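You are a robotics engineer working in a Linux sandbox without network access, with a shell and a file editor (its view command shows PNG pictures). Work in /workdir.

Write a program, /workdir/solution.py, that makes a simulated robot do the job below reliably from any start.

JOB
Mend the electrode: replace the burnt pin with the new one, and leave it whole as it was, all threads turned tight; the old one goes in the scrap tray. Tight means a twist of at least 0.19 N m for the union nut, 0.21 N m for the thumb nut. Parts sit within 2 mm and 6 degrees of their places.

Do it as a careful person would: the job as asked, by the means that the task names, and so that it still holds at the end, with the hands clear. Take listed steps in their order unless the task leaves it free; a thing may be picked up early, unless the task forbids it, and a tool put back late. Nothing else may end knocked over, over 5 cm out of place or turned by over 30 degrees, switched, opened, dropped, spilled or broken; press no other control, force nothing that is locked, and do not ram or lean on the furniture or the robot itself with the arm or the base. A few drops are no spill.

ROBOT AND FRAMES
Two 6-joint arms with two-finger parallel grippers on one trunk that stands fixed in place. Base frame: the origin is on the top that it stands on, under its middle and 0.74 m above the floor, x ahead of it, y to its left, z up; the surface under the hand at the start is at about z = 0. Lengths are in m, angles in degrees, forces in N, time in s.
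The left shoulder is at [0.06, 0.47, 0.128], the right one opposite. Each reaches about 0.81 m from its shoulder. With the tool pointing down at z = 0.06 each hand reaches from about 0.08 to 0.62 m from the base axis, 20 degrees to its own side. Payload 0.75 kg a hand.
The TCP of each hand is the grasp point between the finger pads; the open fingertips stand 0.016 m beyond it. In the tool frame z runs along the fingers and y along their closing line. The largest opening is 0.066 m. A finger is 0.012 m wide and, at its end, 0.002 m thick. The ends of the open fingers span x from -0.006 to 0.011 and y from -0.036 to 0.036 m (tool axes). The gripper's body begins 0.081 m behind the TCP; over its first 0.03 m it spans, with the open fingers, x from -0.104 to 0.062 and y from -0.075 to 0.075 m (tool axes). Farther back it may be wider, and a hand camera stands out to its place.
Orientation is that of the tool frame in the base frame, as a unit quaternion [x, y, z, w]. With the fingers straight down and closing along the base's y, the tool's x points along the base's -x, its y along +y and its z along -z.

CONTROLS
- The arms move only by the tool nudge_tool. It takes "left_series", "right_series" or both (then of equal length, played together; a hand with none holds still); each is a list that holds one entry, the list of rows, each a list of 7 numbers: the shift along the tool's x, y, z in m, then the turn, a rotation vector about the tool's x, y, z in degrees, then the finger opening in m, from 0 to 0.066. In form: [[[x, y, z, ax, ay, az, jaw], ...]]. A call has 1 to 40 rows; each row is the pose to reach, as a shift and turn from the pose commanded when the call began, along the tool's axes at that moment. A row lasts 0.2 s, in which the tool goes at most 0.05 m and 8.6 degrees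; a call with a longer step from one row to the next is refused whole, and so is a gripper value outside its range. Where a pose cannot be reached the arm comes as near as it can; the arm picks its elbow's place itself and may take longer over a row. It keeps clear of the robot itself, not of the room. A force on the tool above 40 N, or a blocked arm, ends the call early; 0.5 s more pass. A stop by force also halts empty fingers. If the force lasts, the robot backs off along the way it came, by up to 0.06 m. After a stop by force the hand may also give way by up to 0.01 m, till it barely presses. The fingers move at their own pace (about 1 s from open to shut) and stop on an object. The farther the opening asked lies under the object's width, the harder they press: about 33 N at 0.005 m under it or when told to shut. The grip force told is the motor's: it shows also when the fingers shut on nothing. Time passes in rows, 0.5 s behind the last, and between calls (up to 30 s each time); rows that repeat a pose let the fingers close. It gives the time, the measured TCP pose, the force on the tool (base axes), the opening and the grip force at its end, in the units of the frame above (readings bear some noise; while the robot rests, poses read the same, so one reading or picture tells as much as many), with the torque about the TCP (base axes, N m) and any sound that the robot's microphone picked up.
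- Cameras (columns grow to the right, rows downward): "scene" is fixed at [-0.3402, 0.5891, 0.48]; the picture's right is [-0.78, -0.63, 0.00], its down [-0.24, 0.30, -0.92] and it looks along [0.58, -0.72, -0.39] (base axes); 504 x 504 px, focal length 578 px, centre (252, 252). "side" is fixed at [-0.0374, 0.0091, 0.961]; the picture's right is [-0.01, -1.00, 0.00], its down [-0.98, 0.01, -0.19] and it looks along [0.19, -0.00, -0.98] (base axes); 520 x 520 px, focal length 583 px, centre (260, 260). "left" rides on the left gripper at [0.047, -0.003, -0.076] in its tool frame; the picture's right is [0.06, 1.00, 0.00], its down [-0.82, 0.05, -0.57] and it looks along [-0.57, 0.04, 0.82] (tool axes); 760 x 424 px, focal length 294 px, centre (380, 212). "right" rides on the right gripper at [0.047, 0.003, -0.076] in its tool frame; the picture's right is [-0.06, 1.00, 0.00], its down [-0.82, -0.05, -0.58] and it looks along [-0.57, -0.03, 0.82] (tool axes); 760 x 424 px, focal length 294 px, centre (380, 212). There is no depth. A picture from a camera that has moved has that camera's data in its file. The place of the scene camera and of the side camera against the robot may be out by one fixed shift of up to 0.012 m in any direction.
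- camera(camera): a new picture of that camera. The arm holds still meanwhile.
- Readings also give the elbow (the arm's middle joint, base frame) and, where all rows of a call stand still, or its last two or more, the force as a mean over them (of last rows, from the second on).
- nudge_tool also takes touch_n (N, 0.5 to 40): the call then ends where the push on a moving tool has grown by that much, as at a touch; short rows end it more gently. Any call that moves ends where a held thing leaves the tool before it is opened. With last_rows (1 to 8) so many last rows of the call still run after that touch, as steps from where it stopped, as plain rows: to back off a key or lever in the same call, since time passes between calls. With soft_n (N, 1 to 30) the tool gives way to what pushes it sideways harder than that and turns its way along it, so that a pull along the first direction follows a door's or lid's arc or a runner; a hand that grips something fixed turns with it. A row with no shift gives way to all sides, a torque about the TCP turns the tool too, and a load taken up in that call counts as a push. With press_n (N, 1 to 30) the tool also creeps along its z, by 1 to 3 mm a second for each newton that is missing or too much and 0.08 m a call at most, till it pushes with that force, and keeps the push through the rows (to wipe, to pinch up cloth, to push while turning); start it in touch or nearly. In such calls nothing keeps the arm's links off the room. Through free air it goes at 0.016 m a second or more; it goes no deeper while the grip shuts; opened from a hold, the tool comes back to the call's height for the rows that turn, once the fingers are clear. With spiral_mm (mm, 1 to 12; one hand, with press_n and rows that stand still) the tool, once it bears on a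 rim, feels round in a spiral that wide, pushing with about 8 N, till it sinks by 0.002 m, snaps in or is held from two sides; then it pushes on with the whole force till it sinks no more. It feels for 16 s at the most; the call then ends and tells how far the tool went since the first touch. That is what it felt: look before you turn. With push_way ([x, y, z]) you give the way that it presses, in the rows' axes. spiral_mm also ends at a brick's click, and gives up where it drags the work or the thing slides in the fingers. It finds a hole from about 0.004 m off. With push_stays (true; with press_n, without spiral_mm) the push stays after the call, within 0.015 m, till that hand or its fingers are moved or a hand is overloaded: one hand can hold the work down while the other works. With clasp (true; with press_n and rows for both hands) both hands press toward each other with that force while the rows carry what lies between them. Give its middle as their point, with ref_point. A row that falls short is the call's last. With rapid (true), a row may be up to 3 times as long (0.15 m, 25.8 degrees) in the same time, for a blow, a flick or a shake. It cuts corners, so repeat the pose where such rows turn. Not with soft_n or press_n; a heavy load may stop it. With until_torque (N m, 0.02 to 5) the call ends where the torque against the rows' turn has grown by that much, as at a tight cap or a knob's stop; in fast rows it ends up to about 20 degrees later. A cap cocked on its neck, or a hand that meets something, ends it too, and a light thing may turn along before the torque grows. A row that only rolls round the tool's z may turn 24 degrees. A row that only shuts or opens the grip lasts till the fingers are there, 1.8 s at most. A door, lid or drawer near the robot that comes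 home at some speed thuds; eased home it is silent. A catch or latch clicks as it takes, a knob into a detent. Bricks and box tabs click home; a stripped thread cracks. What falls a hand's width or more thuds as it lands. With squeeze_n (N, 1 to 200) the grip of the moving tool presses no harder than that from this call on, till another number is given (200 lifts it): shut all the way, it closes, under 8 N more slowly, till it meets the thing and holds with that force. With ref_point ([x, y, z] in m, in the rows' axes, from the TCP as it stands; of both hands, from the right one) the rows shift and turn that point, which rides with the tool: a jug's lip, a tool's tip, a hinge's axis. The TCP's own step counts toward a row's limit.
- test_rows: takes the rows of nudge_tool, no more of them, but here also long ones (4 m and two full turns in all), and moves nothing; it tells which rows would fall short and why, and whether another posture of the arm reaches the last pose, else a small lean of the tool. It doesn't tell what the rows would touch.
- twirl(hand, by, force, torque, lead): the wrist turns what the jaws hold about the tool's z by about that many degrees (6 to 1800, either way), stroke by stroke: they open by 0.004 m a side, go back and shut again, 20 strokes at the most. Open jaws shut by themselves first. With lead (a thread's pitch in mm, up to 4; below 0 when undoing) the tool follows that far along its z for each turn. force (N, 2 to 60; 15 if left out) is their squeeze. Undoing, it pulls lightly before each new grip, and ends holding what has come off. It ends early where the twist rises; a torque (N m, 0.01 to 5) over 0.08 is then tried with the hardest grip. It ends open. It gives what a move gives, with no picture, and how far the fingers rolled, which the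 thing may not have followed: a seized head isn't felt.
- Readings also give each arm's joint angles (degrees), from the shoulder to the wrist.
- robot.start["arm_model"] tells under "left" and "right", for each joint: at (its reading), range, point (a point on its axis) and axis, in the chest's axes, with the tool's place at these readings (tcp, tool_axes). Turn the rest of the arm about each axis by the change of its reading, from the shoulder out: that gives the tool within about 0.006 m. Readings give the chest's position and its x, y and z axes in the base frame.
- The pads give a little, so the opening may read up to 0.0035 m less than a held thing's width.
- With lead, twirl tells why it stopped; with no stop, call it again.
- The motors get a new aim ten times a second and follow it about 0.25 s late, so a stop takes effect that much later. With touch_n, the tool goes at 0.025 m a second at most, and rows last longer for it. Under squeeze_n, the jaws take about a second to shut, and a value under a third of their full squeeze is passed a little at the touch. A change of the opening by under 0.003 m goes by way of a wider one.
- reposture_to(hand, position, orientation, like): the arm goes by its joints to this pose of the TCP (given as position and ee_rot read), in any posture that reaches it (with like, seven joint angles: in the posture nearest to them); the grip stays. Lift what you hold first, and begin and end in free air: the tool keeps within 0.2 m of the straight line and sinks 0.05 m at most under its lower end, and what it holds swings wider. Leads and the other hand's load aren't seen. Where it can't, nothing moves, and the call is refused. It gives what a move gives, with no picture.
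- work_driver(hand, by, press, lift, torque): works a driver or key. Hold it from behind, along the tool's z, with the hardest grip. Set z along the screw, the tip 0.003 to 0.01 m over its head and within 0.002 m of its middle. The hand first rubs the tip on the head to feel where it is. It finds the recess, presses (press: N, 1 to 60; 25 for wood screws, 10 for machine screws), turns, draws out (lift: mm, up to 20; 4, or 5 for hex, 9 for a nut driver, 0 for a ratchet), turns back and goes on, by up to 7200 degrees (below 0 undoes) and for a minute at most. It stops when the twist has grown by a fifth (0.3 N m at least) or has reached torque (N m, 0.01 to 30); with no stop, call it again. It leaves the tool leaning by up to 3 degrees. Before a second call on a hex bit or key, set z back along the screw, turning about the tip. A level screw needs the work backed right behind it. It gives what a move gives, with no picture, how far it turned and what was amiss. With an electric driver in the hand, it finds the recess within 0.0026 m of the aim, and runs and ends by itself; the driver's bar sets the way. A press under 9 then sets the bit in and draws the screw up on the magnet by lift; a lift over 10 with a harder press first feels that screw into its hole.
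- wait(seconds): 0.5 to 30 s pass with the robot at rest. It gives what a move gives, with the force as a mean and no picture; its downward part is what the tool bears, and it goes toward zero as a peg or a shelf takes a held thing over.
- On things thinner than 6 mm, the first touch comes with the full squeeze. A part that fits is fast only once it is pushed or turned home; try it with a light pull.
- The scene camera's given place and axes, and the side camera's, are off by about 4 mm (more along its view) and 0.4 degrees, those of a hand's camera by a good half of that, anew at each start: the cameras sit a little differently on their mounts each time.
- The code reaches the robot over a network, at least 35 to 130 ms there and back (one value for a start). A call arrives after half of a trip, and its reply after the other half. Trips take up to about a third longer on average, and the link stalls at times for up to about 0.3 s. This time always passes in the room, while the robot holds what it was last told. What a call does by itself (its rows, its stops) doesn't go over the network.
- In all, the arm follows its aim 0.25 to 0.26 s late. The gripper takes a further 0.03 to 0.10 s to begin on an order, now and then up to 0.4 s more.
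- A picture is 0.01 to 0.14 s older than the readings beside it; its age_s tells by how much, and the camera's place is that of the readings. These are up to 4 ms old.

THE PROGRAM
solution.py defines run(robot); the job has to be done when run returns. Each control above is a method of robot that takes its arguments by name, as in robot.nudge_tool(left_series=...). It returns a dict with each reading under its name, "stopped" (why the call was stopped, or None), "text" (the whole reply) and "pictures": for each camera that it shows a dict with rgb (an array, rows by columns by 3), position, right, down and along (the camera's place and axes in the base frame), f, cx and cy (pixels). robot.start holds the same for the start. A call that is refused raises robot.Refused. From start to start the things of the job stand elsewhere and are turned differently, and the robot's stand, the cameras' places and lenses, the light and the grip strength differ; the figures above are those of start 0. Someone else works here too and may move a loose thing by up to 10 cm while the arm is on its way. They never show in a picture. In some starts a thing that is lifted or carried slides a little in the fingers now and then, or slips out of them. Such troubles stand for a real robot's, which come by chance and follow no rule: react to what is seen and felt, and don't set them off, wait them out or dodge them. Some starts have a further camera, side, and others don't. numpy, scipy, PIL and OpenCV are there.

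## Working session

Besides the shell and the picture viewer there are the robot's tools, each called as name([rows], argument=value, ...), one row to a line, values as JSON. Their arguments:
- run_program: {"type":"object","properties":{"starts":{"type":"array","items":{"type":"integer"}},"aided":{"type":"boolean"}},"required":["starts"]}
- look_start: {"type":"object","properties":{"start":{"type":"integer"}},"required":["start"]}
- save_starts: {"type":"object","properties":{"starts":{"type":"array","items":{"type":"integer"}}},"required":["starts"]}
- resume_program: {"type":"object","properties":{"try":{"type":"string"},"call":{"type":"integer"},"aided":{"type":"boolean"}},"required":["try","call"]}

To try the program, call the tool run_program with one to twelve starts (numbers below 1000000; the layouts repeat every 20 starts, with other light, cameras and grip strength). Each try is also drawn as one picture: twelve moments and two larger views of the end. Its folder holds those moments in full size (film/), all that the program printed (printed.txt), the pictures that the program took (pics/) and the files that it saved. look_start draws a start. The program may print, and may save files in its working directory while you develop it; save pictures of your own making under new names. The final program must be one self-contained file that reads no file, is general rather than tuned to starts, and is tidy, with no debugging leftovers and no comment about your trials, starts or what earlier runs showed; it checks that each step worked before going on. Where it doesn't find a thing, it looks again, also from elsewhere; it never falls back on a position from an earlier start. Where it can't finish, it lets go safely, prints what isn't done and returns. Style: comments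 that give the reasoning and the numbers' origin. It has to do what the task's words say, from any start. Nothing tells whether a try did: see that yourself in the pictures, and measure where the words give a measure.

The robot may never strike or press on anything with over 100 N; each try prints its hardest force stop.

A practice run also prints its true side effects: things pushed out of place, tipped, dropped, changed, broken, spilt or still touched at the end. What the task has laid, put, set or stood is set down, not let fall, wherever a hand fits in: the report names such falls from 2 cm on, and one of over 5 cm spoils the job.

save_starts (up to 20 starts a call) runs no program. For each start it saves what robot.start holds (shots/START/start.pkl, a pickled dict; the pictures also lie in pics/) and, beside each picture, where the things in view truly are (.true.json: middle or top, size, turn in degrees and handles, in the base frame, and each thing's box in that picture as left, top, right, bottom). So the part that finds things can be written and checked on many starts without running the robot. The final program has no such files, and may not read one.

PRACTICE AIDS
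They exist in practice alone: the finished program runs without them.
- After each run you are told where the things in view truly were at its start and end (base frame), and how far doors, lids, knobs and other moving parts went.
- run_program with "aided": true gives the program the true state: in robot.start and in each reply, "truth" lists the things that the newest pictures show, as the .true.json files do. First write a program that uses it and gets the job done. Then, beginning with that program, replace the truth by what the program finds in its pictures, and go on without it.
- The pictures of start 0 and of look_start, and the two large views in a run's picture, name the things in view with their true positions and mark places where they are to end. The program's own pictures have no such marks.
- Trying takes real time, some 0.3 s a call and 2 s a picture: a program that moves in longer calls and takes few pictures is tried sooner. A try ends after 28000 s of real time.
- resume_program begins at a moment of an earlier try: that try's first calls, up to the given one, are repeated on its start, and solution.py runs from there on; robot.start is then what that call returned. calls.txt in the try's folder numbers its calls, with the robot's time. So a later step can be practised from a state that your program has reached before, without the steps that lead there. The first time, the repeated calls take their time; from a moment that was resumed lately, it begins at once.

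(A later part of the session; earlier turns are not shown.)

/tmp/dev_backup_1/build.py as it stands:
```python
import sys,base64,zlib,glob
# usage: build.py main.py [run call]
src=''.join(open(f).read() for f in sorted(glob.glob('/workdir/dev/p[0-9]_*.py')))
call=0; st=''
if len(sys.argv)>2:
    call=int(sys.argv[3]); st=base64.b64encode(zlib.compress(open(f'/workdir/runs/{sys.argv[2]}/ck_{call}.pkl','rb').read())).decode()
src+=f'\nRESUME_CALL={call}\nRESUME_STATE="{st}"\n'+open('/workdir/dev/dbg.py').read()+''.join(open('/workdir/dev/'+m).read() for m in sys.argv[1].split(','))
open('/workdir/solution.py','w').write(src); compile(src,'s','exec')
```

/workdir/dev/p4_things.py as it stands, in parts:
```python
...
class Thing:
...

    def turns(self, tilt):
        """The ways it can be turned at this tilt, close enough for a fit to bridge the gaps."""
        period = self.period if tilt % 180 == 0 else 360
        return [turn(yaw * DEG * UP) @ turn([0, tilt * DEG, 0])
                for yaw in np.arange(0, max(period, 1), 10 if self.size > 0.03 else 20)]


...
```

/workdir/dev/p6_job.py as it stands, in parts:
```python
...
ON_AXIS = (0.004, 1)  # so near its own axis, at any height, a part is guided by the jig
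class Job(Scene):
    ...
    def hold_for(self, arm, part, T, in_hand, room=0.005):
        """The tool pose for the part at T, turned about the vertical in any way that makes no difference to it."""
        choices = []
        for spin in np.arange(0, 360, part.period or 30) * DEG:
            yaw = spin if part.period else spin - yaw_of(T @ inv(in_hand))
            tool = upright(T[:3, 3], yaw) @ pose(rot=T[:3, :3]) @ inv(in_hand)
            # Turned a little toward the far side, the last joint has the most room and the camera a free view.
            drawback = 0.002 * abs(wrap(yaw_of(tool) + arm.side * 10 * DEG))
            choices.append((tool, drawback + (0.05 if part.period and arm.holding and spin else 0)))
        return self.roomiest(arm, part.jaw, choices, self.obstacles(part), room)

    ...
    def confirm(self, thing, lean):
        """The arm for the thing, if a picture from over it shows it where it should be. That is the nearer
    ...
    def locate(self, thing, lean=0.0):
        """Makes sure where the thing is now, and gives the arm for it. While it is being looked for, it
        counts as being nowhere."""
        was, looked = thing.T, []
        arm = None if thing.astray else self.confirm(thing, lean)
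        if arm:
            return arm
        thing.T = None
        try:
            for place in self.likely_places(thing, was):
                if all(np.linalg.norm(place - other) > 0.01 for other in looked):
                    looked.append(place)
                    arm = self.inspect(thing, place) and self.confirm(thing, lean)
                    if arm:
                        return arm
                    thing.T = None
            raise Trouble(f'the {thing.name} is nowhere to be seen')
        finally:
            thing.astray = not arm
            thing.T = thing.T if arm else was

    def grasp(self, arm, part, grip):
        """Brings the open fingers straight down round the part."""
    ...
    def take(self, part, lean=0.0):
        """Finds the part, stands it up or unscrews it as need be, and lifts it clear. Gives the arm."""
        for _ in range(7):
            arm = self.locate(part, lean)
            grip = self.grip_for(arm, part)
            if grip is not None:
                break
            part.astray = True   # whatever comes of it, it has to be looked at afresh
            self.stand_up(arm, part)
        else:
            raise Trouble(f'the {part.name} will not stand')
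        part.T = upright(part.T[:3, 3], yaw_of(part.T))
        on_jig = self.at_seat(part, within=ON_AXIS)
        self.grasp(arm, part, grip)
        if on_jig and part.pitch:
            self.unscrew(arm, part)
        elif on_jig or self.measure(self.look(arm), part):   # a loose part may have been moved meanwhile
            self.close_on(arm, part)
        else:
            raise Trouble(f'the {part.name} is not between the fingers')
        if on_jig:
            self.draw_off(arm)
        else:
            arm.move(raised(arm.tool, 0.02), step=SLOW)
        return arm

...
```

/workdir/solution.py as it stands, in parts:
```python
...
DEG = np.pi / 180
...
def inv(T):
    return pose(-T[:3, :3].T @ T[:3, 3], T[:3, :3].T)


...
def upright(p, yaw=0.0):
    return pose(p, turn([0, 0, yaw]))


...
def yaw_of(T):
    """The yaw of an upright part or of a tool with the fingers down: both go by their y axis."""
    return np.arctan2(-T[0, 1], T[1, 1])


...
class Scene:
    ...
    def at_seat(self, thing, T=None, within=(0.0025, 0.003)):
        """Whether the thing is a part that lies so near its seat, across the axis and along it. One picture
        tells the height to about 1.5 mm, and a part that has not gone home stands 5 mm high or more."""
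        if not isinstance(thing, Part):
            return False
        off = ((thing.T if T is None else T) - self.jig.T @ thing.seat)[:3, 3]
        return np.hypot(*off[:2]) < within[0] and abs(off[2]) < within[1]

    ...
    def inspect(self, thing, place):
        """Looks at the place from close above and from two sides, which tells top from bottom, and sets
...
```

```bash
cd /workdir && cat dev/p5_scene.py
```

```text
# ---------------------------------------------------------------- where things are, and ways between them

MARGIN = 0.012       # room kept in free moves, which stray by up to 6 mm
CRUISE = 0.078       # m over the bench on longer ways: that much above a standing pin, wherever it has got to
CARRY = 0.04         # m, the same with a part, which should not fall far: that much above all but the pins
OVER_SEAT = (0.015, 1)   # so near a part's axis, at any height, it may have slid back onto the jig
CEILING = 0.32       # m: about as high as the hands reach with the fingers down
UPRIGHT = 12 * DEG   # a part that tilts less than this stands on its foot, or falls onto it
LEANING = (22, 68, 115, 155)   # tilts in degrees between those of rest, for a part that leans on something
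FOUND = 0.58         # share of a shape's edges that a right pose explains at the least


class Scene:
    """Keeps track of all things, looks for them, and moves the hands among them."""

    def __init__(self, robot):
        self.arms = [Arm(robot, name) for name in ('left', 'right')]
        self.jig, self.trunk = Thing('jig', JIG), Thing('trunk', TRUNK, T=np.eye(4))
        self.feet = [Thing('arm', ARM_FOOT, T=pose([*arm.shoulder[:2], 0])) for arm in self.arms]
        self.tray, self.holder = Thing('scrap tray', TRAY, RED, period=180), Thing('holder', HOLDER, period=90)
        self.thumb_nuts = [Part('thumb nut', THUMB_NUT, BRASS, (0, 51, 90, 180), (x, 82), free=97, width=27.4,
                                grip=18.5, belly=12, thread=(1.25, 6.4), tight=0.21) for x in STUDS]
        self.guard = Part('spatter guard', GUARD, BROWN, (0,), (0, 72), free=106, width=49.8, grip=17, belly=5,
                          period=180)
        self.union_nut = Part('union nut', UNION_NUT, BRASS, (0, 90, 180), (0, 52), free=106, width=41.4, grip=19,
                              belly=9, parted=29, thread=(1.5, 3.05), tight=0.19)
        self.face = Part('electrode face', FACE, COPPER, (0, 97, 180), (0, 60), free=106, width=23.8, grip=24.5,
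                         belly=14, parted=20)
        self.sleeve = Part('sleeve', SLEEVE, None, (0, 90), (0, 50), free=106, width=16, grip=28.5, belly=12,
                           parted=14)
        self.pins = [Part(name, PIN, None, (0, 94), (0, 40), free=60, width=10, grip=50, belly=45)
                     for name in ('burnt pin', 'new pin')]
        self.old_pin, self.new_pin = self.pins
        self.assembly = [*self.thumb_nuts, self.guard, self.union_nut, self.face, self.sleeve, self.old_pin]
        self.core = [self.union_nut, self.face, self.sleeve, *self.pins]   # each lies round the next
        self.electrode = Thing('electrode', JIG + [solid.moved(part.seat[:3, 3]) for part in self.assembly[:5]
                                                   for solid in part.shape], BROWN, period=180)
        self.things = [self.jig, self.trunk, *self.feet, self.tray, self.holder, self.new_pin, *self.assembly]
        self.bench, self.busy = None, None

    def known(self, *but):
        return [thing for thing in self.things if thing.T is not None and thing not in but]

    def arm_near(self, point):
        return min(self.arms, key=lambda arm: np.linalg.norm(arm.shoulder - point))

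    # ---- moving among the things

    def obstacles(self, *but):
        clouds = [apply(thing.T, thing.cloud) for thing in self.known(*but)]
        return np.vstack(clouds + ([self.bench.cloud] if self.bench else []))

    @staticmethod
    def gap(arm, tool, points=np.empty((0, 3))):
        """How near the hand and what it holds come to the points or to the bench."""
        gap = hand_gaps(tool, arm.jaw, points).min()
        return min(gap, arm.holding.gap(tool @ arm.in_hand, points)) if arm.holding else gap

    def cleared(self, arm, tool, points):
        """The tool pose, raised till the hand and what it holds have room."""
        points = points[np.linalg.norm(points[:, :2] - tool[:2, 3], axis=1) < 0.23]
        while tool[2, 3] < CEILING and (gap := self.gap(arm, tool, points)) < MARGIN:
            tool = raised(tool, max(MARGIN - gap, 0.004))
        return tool

    def travel(self, arm, goal):
        """Goes to the goal, or as far above it as leaves room. The way is straight for the joints, so the
        wrist turns the way that it can, and it is lifted over whatever stands near it."""
        if self.busy not in (None, arm):
            self.rest(self.busy)
        self.busy = arm
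        points = self.obstacles(arm.holding)
        goal = self.cleared(arm, goal, points)
        end = arm.posture(goal)
        if end is None:
            raise Trouble(f'the {arm.name} arm does not reach {goal[:3, 3].round(3)}')
        x = untwist(inv(arm.tool) @ goal)
        rows = int(max(np.linalg.norm(x[:3]) / 0.022, np.linalg.norm(x[3:]) / (6 * DEG),
                       abs(end[5] - arm.q[5]) / (9 * DEG))) + 1
        way = [arm.model(q, arm.errors)[0] for q in np.linspace(arm.q, end, 2 * rows + 1)]
        need = np.array([self.cleared(arm, tool, points)[2, 3] for tool in way])
        # Each needed height holds 15 mm to both sides, since the arm cuts corners, and falls off beyond.
        along = np.r_[0, np.cumsum([np.linalg.norm((a - b)[:2, 3]) + 0.1 * np.linalg.norm((a - b)[:3, 1])
                                    for a, b in zip(way, way[1:])])]
        lifted = need > [tool[2, 3] + 1e-6 for tool in way]
        heights = (np.where(lifted, need, 0) - 1.5 * np.maximum(np.abs(along - along[:, None]) - 0.015, 0)).max(1)
        if along[-1] > 0.03:
            least = CARRY if arm.holding else CRUISE
            heights = np.maximum(heights, [tool[2, 3] + least - self.gap(arm, tool) for tool in way])
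        way = [raised(tool, max(z - tool[2, 3], 0)) for tool, z in zip(way, heights)][::2]
        way = [tool for tool in way if np.abs(tool - arm.tool).max() > 1e-4 and np.abs(tool - goal).max() > 1e-4]
        if not arm.move(*way, goal, step=0.03):
            raise Trouble(f'the {arm.name} arm was stopped on its way: {arm.reply["stopped"]}')

    def rest(self, arm):
        """Back over its own side, where it is out of the other arm's way and above all things."""
        self.busy = arm
        self.travel(arm, fingers_down([0.17, arm.side * 0.31, 0.25], 0))
        self.busy = None

    def look_down(self, arm, point, yaw=0.0):
        """A picture taken with the open, empty hand at the point, or raised and turned from there as
        little as gives it room; None if that is out of reach."""
        arm.jaw = WIDE_OPEN
        points = self.obstacles()
        goals = [self.cleared(arm, fingers_down(point, yaw + more * DEG), points) for more in range(-160, 161, 40)]
        for goal in sorted(goals, key=lambda goal: goal[2, 3] + 0.04 * abs(wrap(yaw_of(goal) - yaw))):
            if goal[2, 3] < min(point[2] + 0.12, CEILING) and arm.posture(goal) is not None:
                self.travel(arm, goal)
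                return self.look(arm)
        return None

    # ---- seeing

    def look(self, arm):
        """Takes a picture. Where the jig is near, it also tells anew where the hand truly is."""
        view = arm.look()
        if arm.holding:
            arm.holding.T = arm.tool @ arm.in_hand
        if np.linalg.norm((arm.tool - self.jig.T)[:2, 3]) < 0.075:
            self.sight(view, self.jig, self.known(self.jig))
        return view

    def sight(self, view, landmark, others):
        arm, back = view.arm, inv(view.arm.camera(view))
        expected, J = arm.expect(view.q, self.jig.T, arm.errors)
        carry = adjoint(inv(arm.lens @ expected))
        fit = view.match(expected, J @ arm.doubt @ J.T + carry @ spread(0.5, 0.2) @ carry.T, landmark.shape,
                         [(other.shape, back @ other.T) for other in others])
        if fit.share > FOUND - 0.08:
            arm.learn(view.q, self.jig.T, fit)
        return fit.share > FOUND - 0.08

    def in_front(self, view, thing, T):
        """The other things that may hide this one at pose T, with their poses in the camera's frame."""
        back = inv(view.arm.camera(view))
        here = apply(back @ T, thing.middle)
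        others = []
        for other in self.known(thing):
            there = apply(back, other.place)
            nearest = here * np.clip(there @ here / (here @ here), 0, 1)
            if np.linalg.norm(there - nearest) < thing.size + other.size:
                others.append((other.shape, back @ other.T))
        return others

    def fit(self, view, thing, T, doubt, slide=True):
        """Fits the thing near the pose T. The fit's pose is in the bench's frame."""
        camera = view.arm.camera(view)
        fit = view.match(inv(camera) @ T, doubt, thing.shape, self.in_front(view, thing, T), slide)
        # A pin's polished steel fades into the bench along half of its outline, so more has to speak for it:
        # lying, the streak of light on its shank; standing, that few edges are about that chance could line up.
        if thing in self.pins and tilt_of(T) > 45 * DEG:
            fit.share += 0.2 * view.streak(*apply(fit.T, np.outer([PIN[1].z0, PIN[1].z1], UP)), PIN[1].r)
        elif thing in self.pins and tilt_of(T) < UPRIGHT:
            fit.share += 0.6 * max(0.3 - view.clutter(apply(fit.T, thing.cloud)), 0)
        fit.T = camera @ fit.T
        return fit

    def floors(self, point):
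        """The heights on which a loose thing may lie near this point."""
        levels = [0.0]
        for thing, level in ((self.jig, PLATE_TOP), (self.tray, TRAY_FLOOR), (self.holder, HOLDER_FLOOR),
                             (self.holder, self.holder.high[2]), (self.guard, self.guard.high[2])):
            if thing.T is not None:
                outside = (np.abs(apply(inv(thing.T), point) - thing.middle) - (thing.high - thing.middle))[:2].max()
                if outside < 0.01:
                    levels.append(thing.T[2, 3] + level)
        return levels

    def possible(self, thing, T):
        """The tray and the holder stand on the bench. A part is not where its twin is, does not reach into
        the bench or another thing by more than a picture can err, and leans only where there is something
        to lean on."""
        place, points = apply(T, thing.middle), apply(T, thing.cloud)
        if not isinstance(thing, Part):
            return len(self.floors(place)) == 1
        if points[:, 2].min() < -0.003:
            return False
        near = [other for other in self.known(thing) if np.linalg.norm(other.place - place) < thing.size + other.size]
        for other in near:
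            inside = np.any([solid.contains(apply(inv(other.T), points), -0.002) for solid in other.shape], axis=0)
            if inside.mean() > 0.05 or other.shape is thing.shape and np.linalg.norm(other.place - place) < 0.01:
                return False
        rests = np.abs(np.array(thing.rests) * DEG - tilt_of(T)).min() < UPRIGHT
        return rests or cKDTree(points).query(self.obstacles(thing), distance_upper_bound=0.01)[0].min() < 0.01

    def guesses(self, view, thing, uv, reach):
        """For each tilt that the thing may have, its best pose on the line of sight through uv."""
        camera = view.arm.camera(view)
        eye, ray = camera[:3, 3], camera[:3, :3] @ view.ray(uv)
        floors, tilts = {0.0}, thing.rests
        if isinstance(thing, Part):
            tilts += LEANING
            floors = {floor for z in (0.01, 0.09) for floor in self.floors(eye + ray * (z - eye[2]) / ray[2])}
        for tilt in tilts:
            tried = []
            for floor in floors:
                for rot in thing.turns(tilt):
                    height = apply(thing.resting(eye, floor, rot), thing.middle)[2]
                    T = thing.resting(eye + ray * (height - eye[2]) / ray[2], floor, rot)
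                    slid = view.slide(inv(camera) @ T, thing.shape, reach)
                    place = apply(camera @ slid.T, thing.middle)
                    place = eye + (place - eye) * (height - eye[2]) / (place[2] - eye[2])
                    if not floor or floor in self.floors(place):
                        tried.append((slid.share * slid.count ** 0.25, thing.resting(place, floor, rot)))
            # Before an arm has learnt its errors, the bench seems higher or lower and aslant to it.
            doubts = ([2, 2, 0.5], [1.5, 1.5, 10]) if view.arm.calibrated else (8, [6, 6, 10])
            fits = [self.fit(view, thing, T, spread(*doubts, T), False)
                    for _, T in sorted(tried, key=lambda pair: -pair[0])[:3]]
            fits = [fit for fit in fits if self.possible(thing, fit.T)]
            if fits:
                yield max(fits, key=lambda fit: fit.score)

    def spot(self, view, thing):
        """The best fits of the thing in this picture. It is looked for where the picture has its tint or,
        if it has none, edges that no known thing explains."""
        camera = view.arm.camera(view)
        eye, size = camera[:3, 3], min(thing.size, 0.05)
        # A patch is as wide as the thing. On a slim one it may lie toward either end.
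        size, radius = np.array([size, min(size, np.median(thing.high - thing.low))]) * view.f / eye[2]
        mask = view.tinted(thing.tint) if thing.tint else (view.slope > 0.03) & ~self.bench.foreign_pixels(view)
        for other in self.known(thing):
            seen = inv(camera) @ other.T
            if not thing.tint and other in (self.jig, self.tray, self.holder, self.guard):
                mask &= ~view.near_edges(seen, other.shape, 4)
            for solid, cloud in zip(other.shape, other.clouds):
                # Flat pieces, which it may lie on, are left out only where they have its tint.
                if other.tint == thing.tint if thing.tint else not solid.core.any():
                    mask &= ~view.outline(apply(seen, cloud), 3)
        patches = []
        for uv in view.patches(mask, radius, 0.08):
            ray = camera[:3, :3] @ view.ray(uv)
            point = eye + ray * (thing.middle[2] - eye[2]) / ray[2]
            # Beyond 50 degrees from straight down, things are too far off to be made out.
            if ray[2] < -0.64 and (not self.bench or self.bench.surrounds(point, thing.size + 0.02)):
                patches.append(uv)
        fits = [fit for uv in patches[:6] for fit in self.guesses(view, thing, uv, size - 0.4 * radius + 4)]
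        return sorted((fit for fit in fits if fit.share > FOUND - 0.08), key=lambda fit: -fit.score)[:4]

    def best_spot(self, views, thing):
        """The view that shows the thing best, and its fit there; None if none shows it."""
        found = [(view, fit) for view in views for fit in self.spot(view, thing) if fit.share > FOUND]
        return max(found, key=lambda pair: pair[1].score, default=None)

    def measure(self, view, thing):
        """Puts the thing's pose right if it shows within some millimetres of where it should be."""
        fit = self.fit(view, thing, thing.T, spread([3, 3, 1], [0.7, 0.7, 4], thing.T))
        # A part on its seat has no more than 2 mm of play.
        found = fit.share > FOUND and (not self.at_seat(thing) or self.at_seat(thing, fit.T))
        if found:
            thing.T = fit.T
        return found

    def at_seat(self, thing, T=None, within=(0.0025, 0.003)):
        """Whether the thing is a part that lies so near its seat, across the axis and along it. One picture
        tells the height to about 1.5 mm, and a part that has not gone home stands 5 mm high or more."""
        if not isinstance(thing, Part):
            return False
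        off = ((thing.T if T is None else T) - self.jig.T @ thing.seat)[:3, 3]
        return np.hypot(*off[:2]) < within[0] and abs(off[2]) < within[1]

    def seated(self, view, part):
        """Whether the picture shows the part on its seat."""
        seat = self.jig.T @ part.seat
        fit = self.fit(view, part, seat, spread([0.7, 0.7, 3], [3, 3, 1], seat), False)
        return fit.share > FOUND - 0.08 and self.at_seat(part, fit.T) and tilt_of(fit.T) < 5 * DEG

    def on_axis(self, view, part):
        """The part's best fits at any height over its seat, where it ends if it sticks or slides back: one
        for sitting straight, and one each for being cocked a little and by as much as its hole allows."""
        seat = self.jig.T @ part.seat
        for tilt, count, play in ((0, 1, 0.7), (11 * DEG, 6, 1.5), (23 * DEG, 10, 2)):
            starts = [raised(seat, height) @ pose(part.middle, turn(tilt * turn(a * UP)[0])) @ pose(-part.middle)
                      for height in np.arange(0, part.free - seat[2, 3], 0.006)
                      for a in np.arange(count) * 2 * np.pi / count]
            yield max((self.fit(view, part, T, spread([play, play, 3], [4, 4, 1], T), False) for T in starts),
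                      key=lambda fit: fit.score)

    def inspect(self, thing, place):
        """Looks at the place from close above and from two sides, which tells top from bottom, and sets
        the thing's pose if both pictures bear one out."""
        arm = self.arm_near(place)
        views = [self.look_down(arm, place + (0.035 + thing.size) * UP, yaw * arm.side * DEG) for yaw in (0, -80)]
        if None in views:
            return False
        found = []
        for first, second in zip(views, views[::-1]):
            seen = apply(inv(arm.camera(first)), place)
            fits = list(self.guesses(first, thing, first.project(seen), first.f * 0.012 / seen[2]))
            if self.at_seat(thing, pose(place), OVER_SEAT):
                fits += self.on_axis(first, thing)
            fits += [self.fit(first, thing, fit.T, spread(2, 8), False) for fit in fits]   # it may lean on something
            for fit in fits:
                other = self.fit(second, thing, fit.T, spread(1, 2), False)
                # A score of 20 takes some 130 edge points, more than chance lines up.
                if fit.share + other.share > 2 * FOUND and other.share > FOUND - 0.08 \
                        and fit.score + other.score > 20 and self.possible(thing, fit.T):
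                    found.append((fit.score + other.score, fit.T @ twist(untwist(inv(fit.T) @ other.T) / 2)))
        if found:
            thing.T = max(found, key=lambda pair: pair[0])[1]
        return bool(found)

    def likely_places(self, thing, was):
        """Where a lost thing may be: back on the jig, standing right under where it was, or wherever it
        seems to show in pictures taken ever farther from there. The hand stays on this side of the leaflet
        and of the bench's edge."""
        if self.at_seat(thing, was, OVER_SEAT):
            yield apply(self.jig.T @ thing.seat, thing.middle)
        elif thing in self.pins:   # standing, a pin is little more than a dot from high above
            yield np.r_[was[:2, 3], thing.middle[2] + np.mean(self.floors(was[:3, 3]))]
        for step in (0, -0.09, 0.09, -0.18, 0.18, -0.27, 0.27):
            for way, turned in (([1, 0], False), ([0, 1], True)):
                point = np.r_[apply(was, thing.middle)[:2] + step * np.array(way), 0.12 + 1.5 * thing.size]
                if not step or self.bench.open_between(self.jig.place, point):
                    arm = self.arm_near(point)
                    view = self.look_down(arm, point, -turned * arm.side * np.pi / 2)
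                    for fit in self.spot(view, thing) if view else ():
                        yield apply(fit.T, thing.middle)

    # ---- the first look round

    def scan(self, arm, x):
        """Pictures from high up over the arm's own half of the bench, looking across it. The clear strip of
        a picture is 0.17 m deep there, so steps of 0.1 m leave no gaps."""
        views = []
        for y in (0.34, 0.24, 0.14):
            self.travel(arm, fingers_down([x, arm.side * y, 0.27], -arm.side * np.pi / 2))
            views.append(arm.look())
        return views

    def survey(self):
        """Finds the electrode, the tray, the new pin and the bare bench; looks on where one is missing."""
        for arm in self.arms:   # the leaflet, 0.27 m tall, may stand right before the hands
            arm.move(fingers_down([*arm.tool[:2, 3], 0.31], 0), fingers_down([0.17, arm.side * 0.31, 0.28], 0),
                     step=0.035)
        views = []
        for x in (0.14, 0.26, 0.02):
            views += [view for arm in self.arms for view in self.scan(arm, x)]
            if self.make_out(views):
                return
        missing = [thing.name for thing in (self.jig, self.tray, self.holder) if thing.T is None]
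        raise Trouble('not found: ' + ', '.join(missing))

    def make_out(self, views):
        if self.jig.T is None and not self.find_electrode(views):
            return False
        for thing in (self.tray, self.holder):
            self.bench = Bench(views, self.jig, self.known())
            found = self.best_spot(views, thing) if thing.T is None else None
            if found:
                thing.T = upright([*found[1].T[:2, 3], 0], yaw_of(found[1].T))
        if self.holder.T is None or self.tray.T is None:
            return False
        self.new_pin.T = raised(self.holder.T, HOLDER_FLOOR)
        self.bench = Bench(views, self.jig, self.known())
        return True

    def find_electrode(self, views):
        """The first sighting fixes the jig's place for good; all that follows is measured against it."""
        found = [self.best_spot([view for view in views if view.arm is arm], self.electrode) for arm in self.arms]
        if None in found:
            return False
        self.jig.T = upright([*found[0][1].T[:2, 3], 0], yaw_of(found[0][1].T))
        for view, fit in found:
            flipped = abs(wrap(yaw_of(fit.T) - yaw_of(self.jig.T))) > np.pi / 2
            seen = inv(view.arm.camera(view)) @ fit.T @ upright([0, 0, 0], flipped * np.pi)
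            view.arm.learn(view.q, self.jig.T, view.match(seen, spread(5, 3), self.electrode.shape, (), False))
        for view in views:
            if view not in dict(found):
                self.sight(view, self.electrode, ())
        stand = twist(np.mean([arm.errors[8:14] for arm in self.arms], axis=0))
        for thing in (self.trunk, *self.feet):
            thing.T = stand @ thing.T
        for part in self.assembly:
            part.T = self.jig.T @ part.seat
        return True

    def calibrate(self, arm):
        """Learns the arm's errors where it will work: over the electrode, from three sides."""
        seen = 0
        for height, yaw in ((0.18, -60), (0.16, 60), (0.14, 0), (0.16, -30), (0.14, 30)):
            self.travel(arm, fingers_down(self.jig.T[:3, 3] + height * UP, yaw * arm.side * DEG))
            seen += self.sight(arm.look(), self.electrode, ())
            if seen == 3:
                arm.practised = True
                return
        raise Trouble(f'the {arm.name} camera does not make out the electrode from near by')
```

```bash
cd /workdir && cat dev/p3_arm.py
```

```text
# ---------------------------------------------------------------- one arm: true pose and exact moves

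# The camera in the tool's frame, as the task gives it (mm, and the picture's right and line of sight).
MOUNTS = {'left': ((47, -3, -76), (0.0598, 0.9982, 0), (-0.5738, 0.0349, 0.8183)),
          'right': ((47, 3, -76), (-0.0598, 0.9982, 0), (-0.5738, -0.0349, 0.8183))}
JOINTS = [0, 1, 3, 4, 5, 6]   # the third of the seven listed joints is fixed
WIDE_OPEN = 0.066
# How far each joint stays behind its command through friction, as seen in slow steps to and fro.
SLACK = np.array([0.15, 0.65, 0.42, 0.15, 0.25, 0.2]) * DEG


class Trouble(Exception):
    """A step could not be done."""


class Slipped(Trouble):
    """The part has left the fingers."""


class Arm:
    """Knows where the hand truly is. The readings are put right by 20 unknowns, learnt from pictures:
    the joints' zeros (6), the sag of shoulder and elbow with reach (2), the arm's stand against the
    jig (6) and the camera's seat on the hand (6)."""

    def __init__(self, robot, name):
        self.robot, self.name = robot, name
        model, chest = robot.start['arm_model'][name], np.array(robot.start['chest position'])
        self.home = np.array(model['at'])[JOINTS] * DEG
        self.limits = np.array(model['range'])[JOINTS] * DEG
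        self.points = np.array(model['point'])[JOINTS] + chest
        self.axes = np.array(model['axis'])[JOINTS]
        self.axes /= np.linalg.norm(self.axes, axis=1, keepdims=True)
        self.home_tool = pose(robot.start[name + '_position'],
                              Rotation.from_matrix(np.array(model['tool_axes']).T).as_matrix())
        self.shoulder = self.points[1]
        self.side = np.sign(self.shoulder[1])
        self.clockwise = np.sign(self.axes[5] @ self.home_tool[:3, 2])   # the arms are mirror images
        place, right, along = (np.array(v, float) for v in MOUNTS[name])
        self.mount = pose(place * MM, Rotation.from_matrix(np.c_[right, np.cross(along, right), along]).as_matrix())
        self.errors = np.zeros(20)
        # The task's 2 to 6 degrees at the tool come to about 1.5 degrees a joint. The stand is loose
        # along the bench, because the jig's place is fixed from a first, rough sighting.
        self.prior = np.diag(1 / np.r_[np.array([0.7, 0.7, 1, 1.5, 1.5, 2]) * DEG, 0.01, 0.01,
                                       np.array([25, 25, 1]) * MM, np.array([0.3, 0.3, 4]) * DEG,
                                       [1.7 * MM] * 3, [0.2 * DEG] * 3] ** 2)
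        self.doubt = np.linalg.inv(self.prior)
        self.sightings = []
        self.holding, self.in_hand, self.practised = None, None, False
        self.take(robot.start)
        self.jaw = min(WIDE_OPEN, self.opening)
        # Rows count from the commanded pose, which is never told: it is tracked for each joint,
        # together with the joint's slack, by a Kalman filter.
        self.command, self.slack = self.q.copy(), SLACK.copy()
        self.track = np.array([np.diag([s / 2, s / 4]) ** 2 for s in SLACK])

    # ---- kinematics

    def chain(self, q):
        """The tool's pose for joint angles q, and the joints' axes and points."""
        T, axes, points = np.eye(4), [], []
        for axis, point, angle in zip(self.axes, self.points, q - self.home):
            axes.append(T[:3, :3] @ axis)
            points.append(apply(T, point))
            rot = turn(axis * angle)
            T = T @ pose(point - rot @ point, rot)
        return T @ self.home_tool, np.array(axes), np.array(points)

    def model(self, q, errors):
        """The true tool pose for the readings q, and its twist (tool axes) per joint and per unknown."""
        _, axes, points = self.chain(q)
        lever = (np.cross(points[4] - points[1:3], [0, 0, -1]) * axes[1:3]).sum(1)
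        T, axes, points = self.chain(q + errors[:6] + np.r_[0, lever * errors[6:8], 0, 0, 0])
        per_joint = adjoint(inv(T)) @ np.c_[np.cross(points, axes), axes].T
        T = twist(errors[8:14]) @ T
        return T, per_joint, np.c_[per_joint, per_joint[:, 1:3] * lever, adjoint(inv(T))]

    def solve(self, goal, q, errors):
        """Joint angles near q that bring the tool to the goal, or None if there are none."""
        for _ in range(30):
            T, per_joint, _ = self.model(q, errors)
            miss = untwist(inv(T) @ goal)
            if np.abs(miss).max() < 1e-5:
                return q
            step = np.linalg.solve(per_joint.T @ per_joint + 1e-6 * np.eye(6), per_joint.T @ miss)
            q = q + step / max(1, np.abs(step).max() / 0.4)
        return None

    def take(self, reply):
        """Keeps a reply's readings. The angles come in 0.1 degrees, the pose finer: so use the pose."""
        self.reply = reply
        read = pose(reply[self.name + '_position'], Rotation.from_quat(reply[self.name + '_ee_rot']).as_matrix())
        q = np.array(reply[self.name + '_joint angles'])[JOINTS] * DEG
        fine = self.solve(read, q, np.zeros(20))
        self.q = q if fine is None else fine
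        self.opening = reply[self.name + '_opening']
        self.torque = reply[self.name + '_wrist_torque'][2]

    @property
    def tool(self):
        return self.model(self.q, self.errors)[0]

    @property
    def calibrated(self):
        return any(q is not None for q, *_ in self.sightings)

    @property
    def rolled(self):
        """The last joint's angle, clockwise from above."""
        return self.clockwise * self.q[5]

    @property
    def lens(self):
        """The camera in the tool's frame."""
        return self.mount @ twist(self.errors[14:])

    # ---- learning from pictures

    def look(self):
        view = View(self.robot.camera(camera=self.name)['pictures'][self.name])
        view.arm, view.q, view.opening = self, self.q, self.opening
        if all(q is not None for q, *_ in self.sightings) and not self.holding:
            self.learn_lens(view)
        view.mask_fingers(inv(self.lens), self.opening)
        return view

    def camera(self, view):
        """Where the camera stood for this picture, by all that has been learnt up to now."""
        return self.model(view.q, self.errors)[0] @ self.lens

    def expect(self, q, thing, errors):
        """A thing's pose in the camera's frame, and how it twists with each unknown. With q None the
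        thing is the tool itself."""
        lens = self.mount @ twist(errors[14:])
        if q is None:
            return inv(lens), -np.c_[np.zeros((6, 14)), adjoint(lens)]
        tool, _, per_unknown = self.model(q, errors)
        back = inv(thing) @ tool
        return inv(back @ lens), -np.c_[adjoint(back) @ per_unknown, adjoint(back @ lens)]

    def learn(self, q, thing, fit):
        """Adds a sighting and fits the unknowns anew. The model is good near where it was fitted, so
        a sighting counts the less the farther from here it was made; one that is at odds with the
        rest counts less too."""
        weak = np.linalg.inv(spread(20, 10))
        self.sightings.append((q, thing, fit.T @ twist(np.linalg.solve(fit.information + weak, fit.pull)),
                               np.linalg.inv(fit.information + weak)))
        for round_ in range(4):
            here = self.tool
            normal, right = self.prior.copy(), -self.prior @ self.errors
            for q, thing, seen, noise in self.sightings[:6] + self.sightings[6:][-24:]:
                expected, J = self.expect(q, thing, self.errors)
                if q is not None:
                    tool = thing @ inv(expected) @ inv(self.lens)
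                    away = untwist(inv(here) @ tool)
                    away = np.linalg.norm(away[:3]) + 0.02 * np.linalg.norm(away[3:])
                    carry = adjoint(inv(thing) @ tool)
                    noise = noise + carry @ spread(0.1 + 8 * away, 0.08 + 2 * away) @ carry.T
                weight = np.linalg.inv(noise)
                miss = untwist(inv(expected) @ seen)
                if round_:
                    weight = weight / (1 + miss @ weight @ miss / 12)
                normal += J.T @ weight @ J
                right += J.T @ weight @ miss
            self.errors = self.errors + np.linalg.solve(normal, right)
        self.doubt = np.linalg.inv(normal)

    def learn_lens(self, view):
        """Finds the camera's seat from where the empty fingers show in its picture."""
        expected, J = self.expect(None, None, self.errors)
        fit = view.fit(expected, J @ self.doubt @ J.T, finger_edges(view.opening), (), expected,
                       (10, 8, 6, 4, 2.5, 1.5, 1, 0.7))
        if fit.share > 0.75:
            self.learn(None, None, fit)

    # ---- moving

    def posture(self, goal):
        """Joint angles for the goal with the wrist bent down and clear of all stops, or None."""
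        q = np.r_[self.q[:3], 0, 80 * DEG, 0]
        q[5] = self.clockwise * wrap(yaw_of(self.chain(q)[0]) - yaw_of(goal))
        q = self.solve(goal, q, self.errors)
        if q is not None:
            q[5] = wrap(q[5])
            # Nearly stretched (elbow under 25 degrees) or with a straight wrist, small moves of the tool
            # take large ones of the joints.
            if (np.abs(q - self.limits.mean(1)) < np.ptp(self.limits, axis=1) / 2 - 6 * DEG).all() \
                    and q[2] > 25 * DEG and q[4] > 15 * DEG:
                return q
        return None

    def play(self, rows, **options):
        """Plays rows and tells whether they ran to their end."""
        try:
            self.take(self.robot.nudge_tool(**{self.name + '_series': [np.array(rows, float).tolist()]}, **options))
        except self.robot.Refused as refusal:
            raise Trouble(f'a move of the {self.name} arm was refused: {refusal}') from None
        if self.reply['stopped']:
            self.lose_track()
        if self.holding and (self.opening < 0.003 or 'left the tool' in (self.reply['stopped'] or '')):
            raise Slipped(f'the {self.holding.name} slipped out of the {self.name} hand')
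        return not self.reply['stopped']

    def send(self, commands, **options):
        """Plays commanded joint angles as rows."""
        while commands:
            back, rows = inv(self.chain(self.command)[0]), []
            for q in commands[:40]:
                x = untwist(back @ self.chain(q)[0])
                if np.linalg.norm(x[3:]) > 165 * DEG:   # past a half turn the rotation vector would flip
                    break
                rows.append([*x[:3], *x[3:] / DEG, self.jaw])
            if not self.play(rows, **options):
                return False
            self.command, commands = commands[len(rows) - 1].copy(), commands[len(rows):]
        return True

    def lose_track(self):
        """After a call that set the command by itself, take it to be where the arm is."""
        self.command = self.q.copy()
        self.track[:, 0, 0] += self.slack ** 2

    def path(self, goals, step):
        """Joint angles along straight lines through the goals, `step` apart, easing in at the end."""
        path, start = [self.q], self.tool
        for goal in goals:
            x = untwist(inv(start) @ goal)
            count = int(np.ceil(max(np.linalg.norm(x[:3]) / step, np.linalg.norm(x[3:]) / (7 * DEG), 1)))
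            shares = list(np.arange(1, count + 1) / count)
            if goal is goals[-1] and np.linalg.norm(x[:3]) > 0.004:
                shares[-1:] = [1 - 0.35 / count, 1 - 0.1 / count, 1]
            for share in shares:
                q = self.solve(start @ twist(share * x), path[-1], self.errors)
                if q is None:
                    raise Trouble(f'the {self.name} arm does not reach {goal[:3, 3].round(3)}')
                path.append(q)
            start = goal

    def move(self, *goals, step=0.025, free=True, **options):
        """Moves the true tool through the goals. Each joint is commanded ahead by its slack; at the end
        the command is taken back to the middle of the slack, so that the arm neither creeps on nor
        leans. `free` says that nothing will hold it back, so its lag tells the command and the slack."""
        path = self.path(goals, step)
        way, mark, commands = np.zeros(6), path[0].copy(), []
        for q in path[1:]:
            moved = np.abs(q - mark) > 0.02 * DEG
            way[moved], mark[moved] = np.sign(q - mark)[moved], q[moved]
            commands.append(q + way * self.slack)
        commands += [commands[-1]] * 2 + [path[-1]]
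        if not self.send(self.thin(commands), **options):
            return False
        self.track[:, 0, 0] += (0.04 * DEG) ** 2 + (0.004 * np.abs(path[-1] - path[0])) ** 2
        self.track[:, 1, 1] += (0.03 * SLACK) ** 2
        for j in np.nonzero(free * way)[0]:
            # The joint stopped one true slack short of the command that was held.
            h = np.array([1, -way[j]])
            gain = self.track[j] @ h / (h @ self.track[j] @ h + (0.06 * DEG) ** 2)
            shift, more = gain * (self.q[j] - path[-1][j])
            self.command[j] += shift
            self.slack[j] = np.clip(self.slack[j] + more, 0.5 * SLACK[j], 2.5 * SLACK[j])
            self.track[j] -= np.outer(gain, h @ self.track[j])
        return True

    def thin(self, commands):
        """Splits each step that is longer than a row may be (0.05 m, 8.6 degrees)."""
        rows, last = [], self.command
        for q in commands:
            x = untwist(inv(self.chain(last)[0]) @ self.chain(q)[0])
            count = int(max(np.linalg.norm(x[:3]) / 0.045, np.linalg.norm(x[3:]) / (8 * DEG))) + 1
            rows += [last + (q - last) * k / count for k in range(1, count + 1)]
            last = q
        return rows

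    def miss(self, goal):
        """How far the tool is from the goal: the shift in the base's axes, and the angle."""
        tool = self.tool
        return goal[:3, 3] - tool[:3, 3], np.linalg.norm(untwist(inv(tool) @ goal)[3:])

    def settle(self, goal, within, **options):
        """Corrects until the tool stands on the goal or touches; the height may be off by twice as much."""
        for _ in range(5):
            shift, angle = self.miss(goal)
            if np.hypot(*shift[:2]) < within and abs(shift[2]) < 2 * within and angle < within / MM * DEG:
                return
            if not self.move(goal, **options):
                return

    def set_jaw(self, jaw):
        self.jaw = min(jaw, WIDE_OPEN)
        self.play([[0, 0, 0, 0, 0, 0, self.jaw]] * 2)

    def roll(self, angle, jaw, rise=0.0, rate=23 * DEG, hold=0, **options):
        """Sets the jaw, then turns the last joint alone (clockwise from above if positive), rising along
        the tool's axis as a nut does on its thread."""
        self.jaw = jaw
        shares = [*np.linspace(0, 1, int(abs(angle) / rate) + 2), *[1] * hold]
        if not self.play([[0, 0, -rise * share, 0, 0, angle * share / DEG, jaw] for share in shares], **options):
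            return False
        self.command = self.solve(self.chain(self.command)[0] @ pose(-rise * UP), self.command, np.zeros(20))
        self.command = self.command + [0, 0, 0, 0, 0, self.clockwise * angle]
        return True
```

```bash
cd /workdir && cat dev/p1_geom.py
```

```text
"""Mends the electrode: takes it apart from the top down, puts the burnt pin in the scrap tray and the new one
in its place, and builds it up again with all three nuts tight.

The parts fit with about 1 mm of play, and the arms read several millimetres and degrees wrong. So everything is
measured with the hand cameras against the jig: known shapes are fitted to the pictures' edges, and each arm
learns its errors from them. A part is looked at before it is gripped, in the fingers, and after it is let go.
One that has been moved or has fallen is searched for, stood up, and taken again.
"""
import copy
import itertools

import cv2
import numpy as np
from scipy.spatial import cKDTree
from scipy.spatial.transform import Rotation

MM = 0.001
DEG = np.pi / 180
UP = np.array([0.0, 0.0, 1.0])


# ---------------------------------------------------------------- rigid motions (4 x 4 matrices)

def pose(p=(0, 0, 0), rot=None):
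    T = np.eye(4)
    T[:3, 3] = p
    if rot is not None:
        T[:3, :3] = rot
    return T


def turn(vector):
    return cv2.Rodrigues(np.array(vector, float))[0]


def inv(T):
    return pose(-T[:3, :3].T @ T[:3, 3], T[:3, :3].T)


def apply(T, points):
    return points @ T[:3, :3].T + T[:3, 3]


def twist(x):
    """The motion given by a shift x[:3] and a rotation vector x[3:]."""
    return pose(x[:3], turn(x[3:]))


def untwist(T):
    return np.r_[T[:3, 3], Rotation.from_matrix(T[:3, :3]).as_rotvec()]


def adjoint(T):
    """Takes a small twist in T's own axes to the same twist in the axes that T is given in."""
    rot = T[:3, :3]
    return np.block([[rot, np.cross(T[:3, 3], rot.T).T], [np.zeros((3, 3)), rot]])


def upright(p, yaw=0.0):
    return pose(p, turn([0, 0, yaw]))


def fingers_down(p, yaw):
    """Tool pose with the fingers straight down; at yaw 0 they close along the base's y."""
    return pose(p, turn([0, 0, yaw]) @ np.diag([-1.0, 1.0, -1.0]))


def leaning(p, heading, lean, roll=0.0):
    """Tool pose with the hand leaning toward the heading, and the fingers closing across that."""
    return pose(p, turn(heading * UP) @ turn([0, lean, 0])) @ fingers_down([0, 0, 0], roll)


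def raised(T, height):
    return pose(height * UP) @ T


def tilt_of(T):
    return np.arccos(np.clip(T[2, 2], -1, 1))


def yaw_of(T):
    """The yaw of an upright part or of a tool with the fingers down: both go by their y axis."""
    return np.arctan2(-T[0, 1], T[1, 1])


def wrap(angle, period=2 * np.pi):
    return (angle + period / 2) % period - period / 2


def spread(shift_mm, turn_deg, of=np.eye(4)):
    """Covariance of a twist of the pose `of`, from standard deviations (one or three of each kind)
    along the axes that the pose is given in."""
    axes = adjoint(pose(rot=of[:3, :3]))
    return axes.T @ np.diag(np.r_[np.full(3, MM) * shift_mm, np.full(3, DEG) * turn_deg] ** 2) @ axes
```

```bash
cd /workdir && cat dev/build.py && ls dev && ls runs/040_start203 && cat runs/040_start203/printed.txt | tail -40
```

```text
import sys,base64,zlib,glob
# usage: build.py main.py[,..] [run call]   |  build.py final
src=''.join(open(f).read() for f in sorted(glob.glob('/workdir/dev/p[0-9]_*.py')))
if sys.argv[1]!='final':
    call=0; st=''
    if len(sys.argv)>2:
        call=int(sys.argv[3]); st=base64.b64encode(open(f'/workdir/runs/{sys.argv[2]}/ck_{call}.pkl','rb').read()).decode()
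    src+=f'\nRESUME_CALL={call}\nRESUME_STATE="{st}"\n'+open('/workdir/dev/dbg.py').read()+''.join(open('/workdir/dev/'+m).read() for m in sys.argv[1].split(','))
open('/workdir/solution.py','w').write(src); compile(src,'s','exec')
a1.py
a10.py
a11.py
a2.py
a3.py
a4.py
a4b.py
a5.py
a6.py
a7.py
a8.py
a9.py
base0.py
build.py
bundle.py
dbg.py
e1.py
e2.py
final_v1.txt
final_v2.txt
hooks.py
hs.py
kin.py
lag.py
lag2.py
lag3.py
lag4.py
lag5.py
lib.py
m0.py
m1.py
m2.py
m3.py
m4.py
m5.py
m6.py
mont.py
o1.py
o10.py
o11.py
o12.py
o13.py
o14.py
o15.py
o16.py
o2.py
o3.py
o4.py
o5.py
o6.py
o7.py
o8.py
o9.py
p1_geom.py
p2_vis.py
p3_arm.py
p4_things.py
p5_scene.py
p6_job.py
pl.py
pp.py
pv.py
s1.py
t_drop.py
t_drop2.py
t_pin.py
t_res.py
t_rows.py
t_survey.py
vis.py
calls.txt
film
film.png
pics
printed.txt
solution.py
The electrode is mended, and the burnt pin is in the scrap tray.
```

```bash
cd /workdir && python3 - <<'EOF'
import re
p='dev/p6_job.py'; s=open(p).read()
old='''        """The tool pose for the part at T, turned about the vertical in any way that makes no difference to it."""
'''
new='''        """The tool pose for the part at T, turned about the vertical in any way that makes no difference to it.
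        Once off its seat, the guard is turned end for end only at need: it is to go back as it was."""
'''
assert old in s; s=s.replace(old,new)
old='''(0.05 if part.period and arm.holding and spin else 0)))'''
new='''(0.05 if part.period and spin and not self.at_seat(part) else 0)))'''
assert old in s; s=s.replace(old,new)
old='''        on_jig = self.at_seat(part, within=ON_AXIS)
        self.grasp(arm, part, grip)
'''
new='''        on_jig = self.at_seat(part, within=ON_AXIS)
        if on_jig and part.period:   # the side that the hand has room on here is the one to grip it from again
            part.upright_hold = inv(grip) @ part.T
        self.grasp(arm, part, grip)
'''
assert old in s; s=s.replace(old,new)
old='''                    arm = self.inspect(thing, place) and self.confirm(thing, lean)
                    if arm:
                        return arm
'''
new='''                    arm = self.inspect(thing, place) and self.confirm(thing, lean)
                    if arm:
                        thing.turn_like(was)
                        return arm
'''
assert old in s; s=s.replace(old,new)
open(p,'w').write(s)
p='dev/p4_things.py'; s=open(p).read()
old='''    def turns(self, tilt):
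'''
new='''    def turn_like(self, T):
        """Of its poses that look the same, takes the one that is turned most like T."""
        if self.period:
            period = self.period * DEG
            self.T = self.T @ upright([0, 0, 0], period * round((yaw_of(T) - yaw_of(self.T)) / period))

    def turns(self, tilt):
'''
assert old in s; s=s.replace(old,new)
open(p,'w').write(s)
EOF
python3 dev/build.py final && python3 -m pyflakes solution.py; awk 'length>120' solution.py | head; diff solution.py dev/final_v2.txt
```

```text
740,745d739
<     def turn_like(self, T):
<         """Of its poses that look the same, takes the one that is turned most like T."""
<         if self.period:
<             period = self.period * DEG
<             self.T = self.T @ upright([0, 0, 0], period * round((yaw_of(T) - yaw_of(self.T)) / period))
< 
1326,1327c1320
<         """The tool pose for the part at T, turned about the vertical in any way that makes no difference to it.
<         Once off its seat, the guard is turned end for end only at need: it is to go back as it was."""
---
>         """The tool pose for the part at T, turned about the vertical in any way that makes no difference to it."""
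1334c1327
<             choices.append((tool, drawback + (0.05 if part.period and spin and not self.at_seat(part) else 0)))
---
>             choices.append((tool, drawback + (0.05 if part.period and arm.holding and spin else 0)))
1413d1405
<                         thing.turn_like(was)
1455,1456d1446
<         if on_jig and part.period:   # the side that the hand has room on here is the one to grip it from again
<             part.upright_hold = inv(grip) @ part.T
python3.13: No module named pyflakes
```

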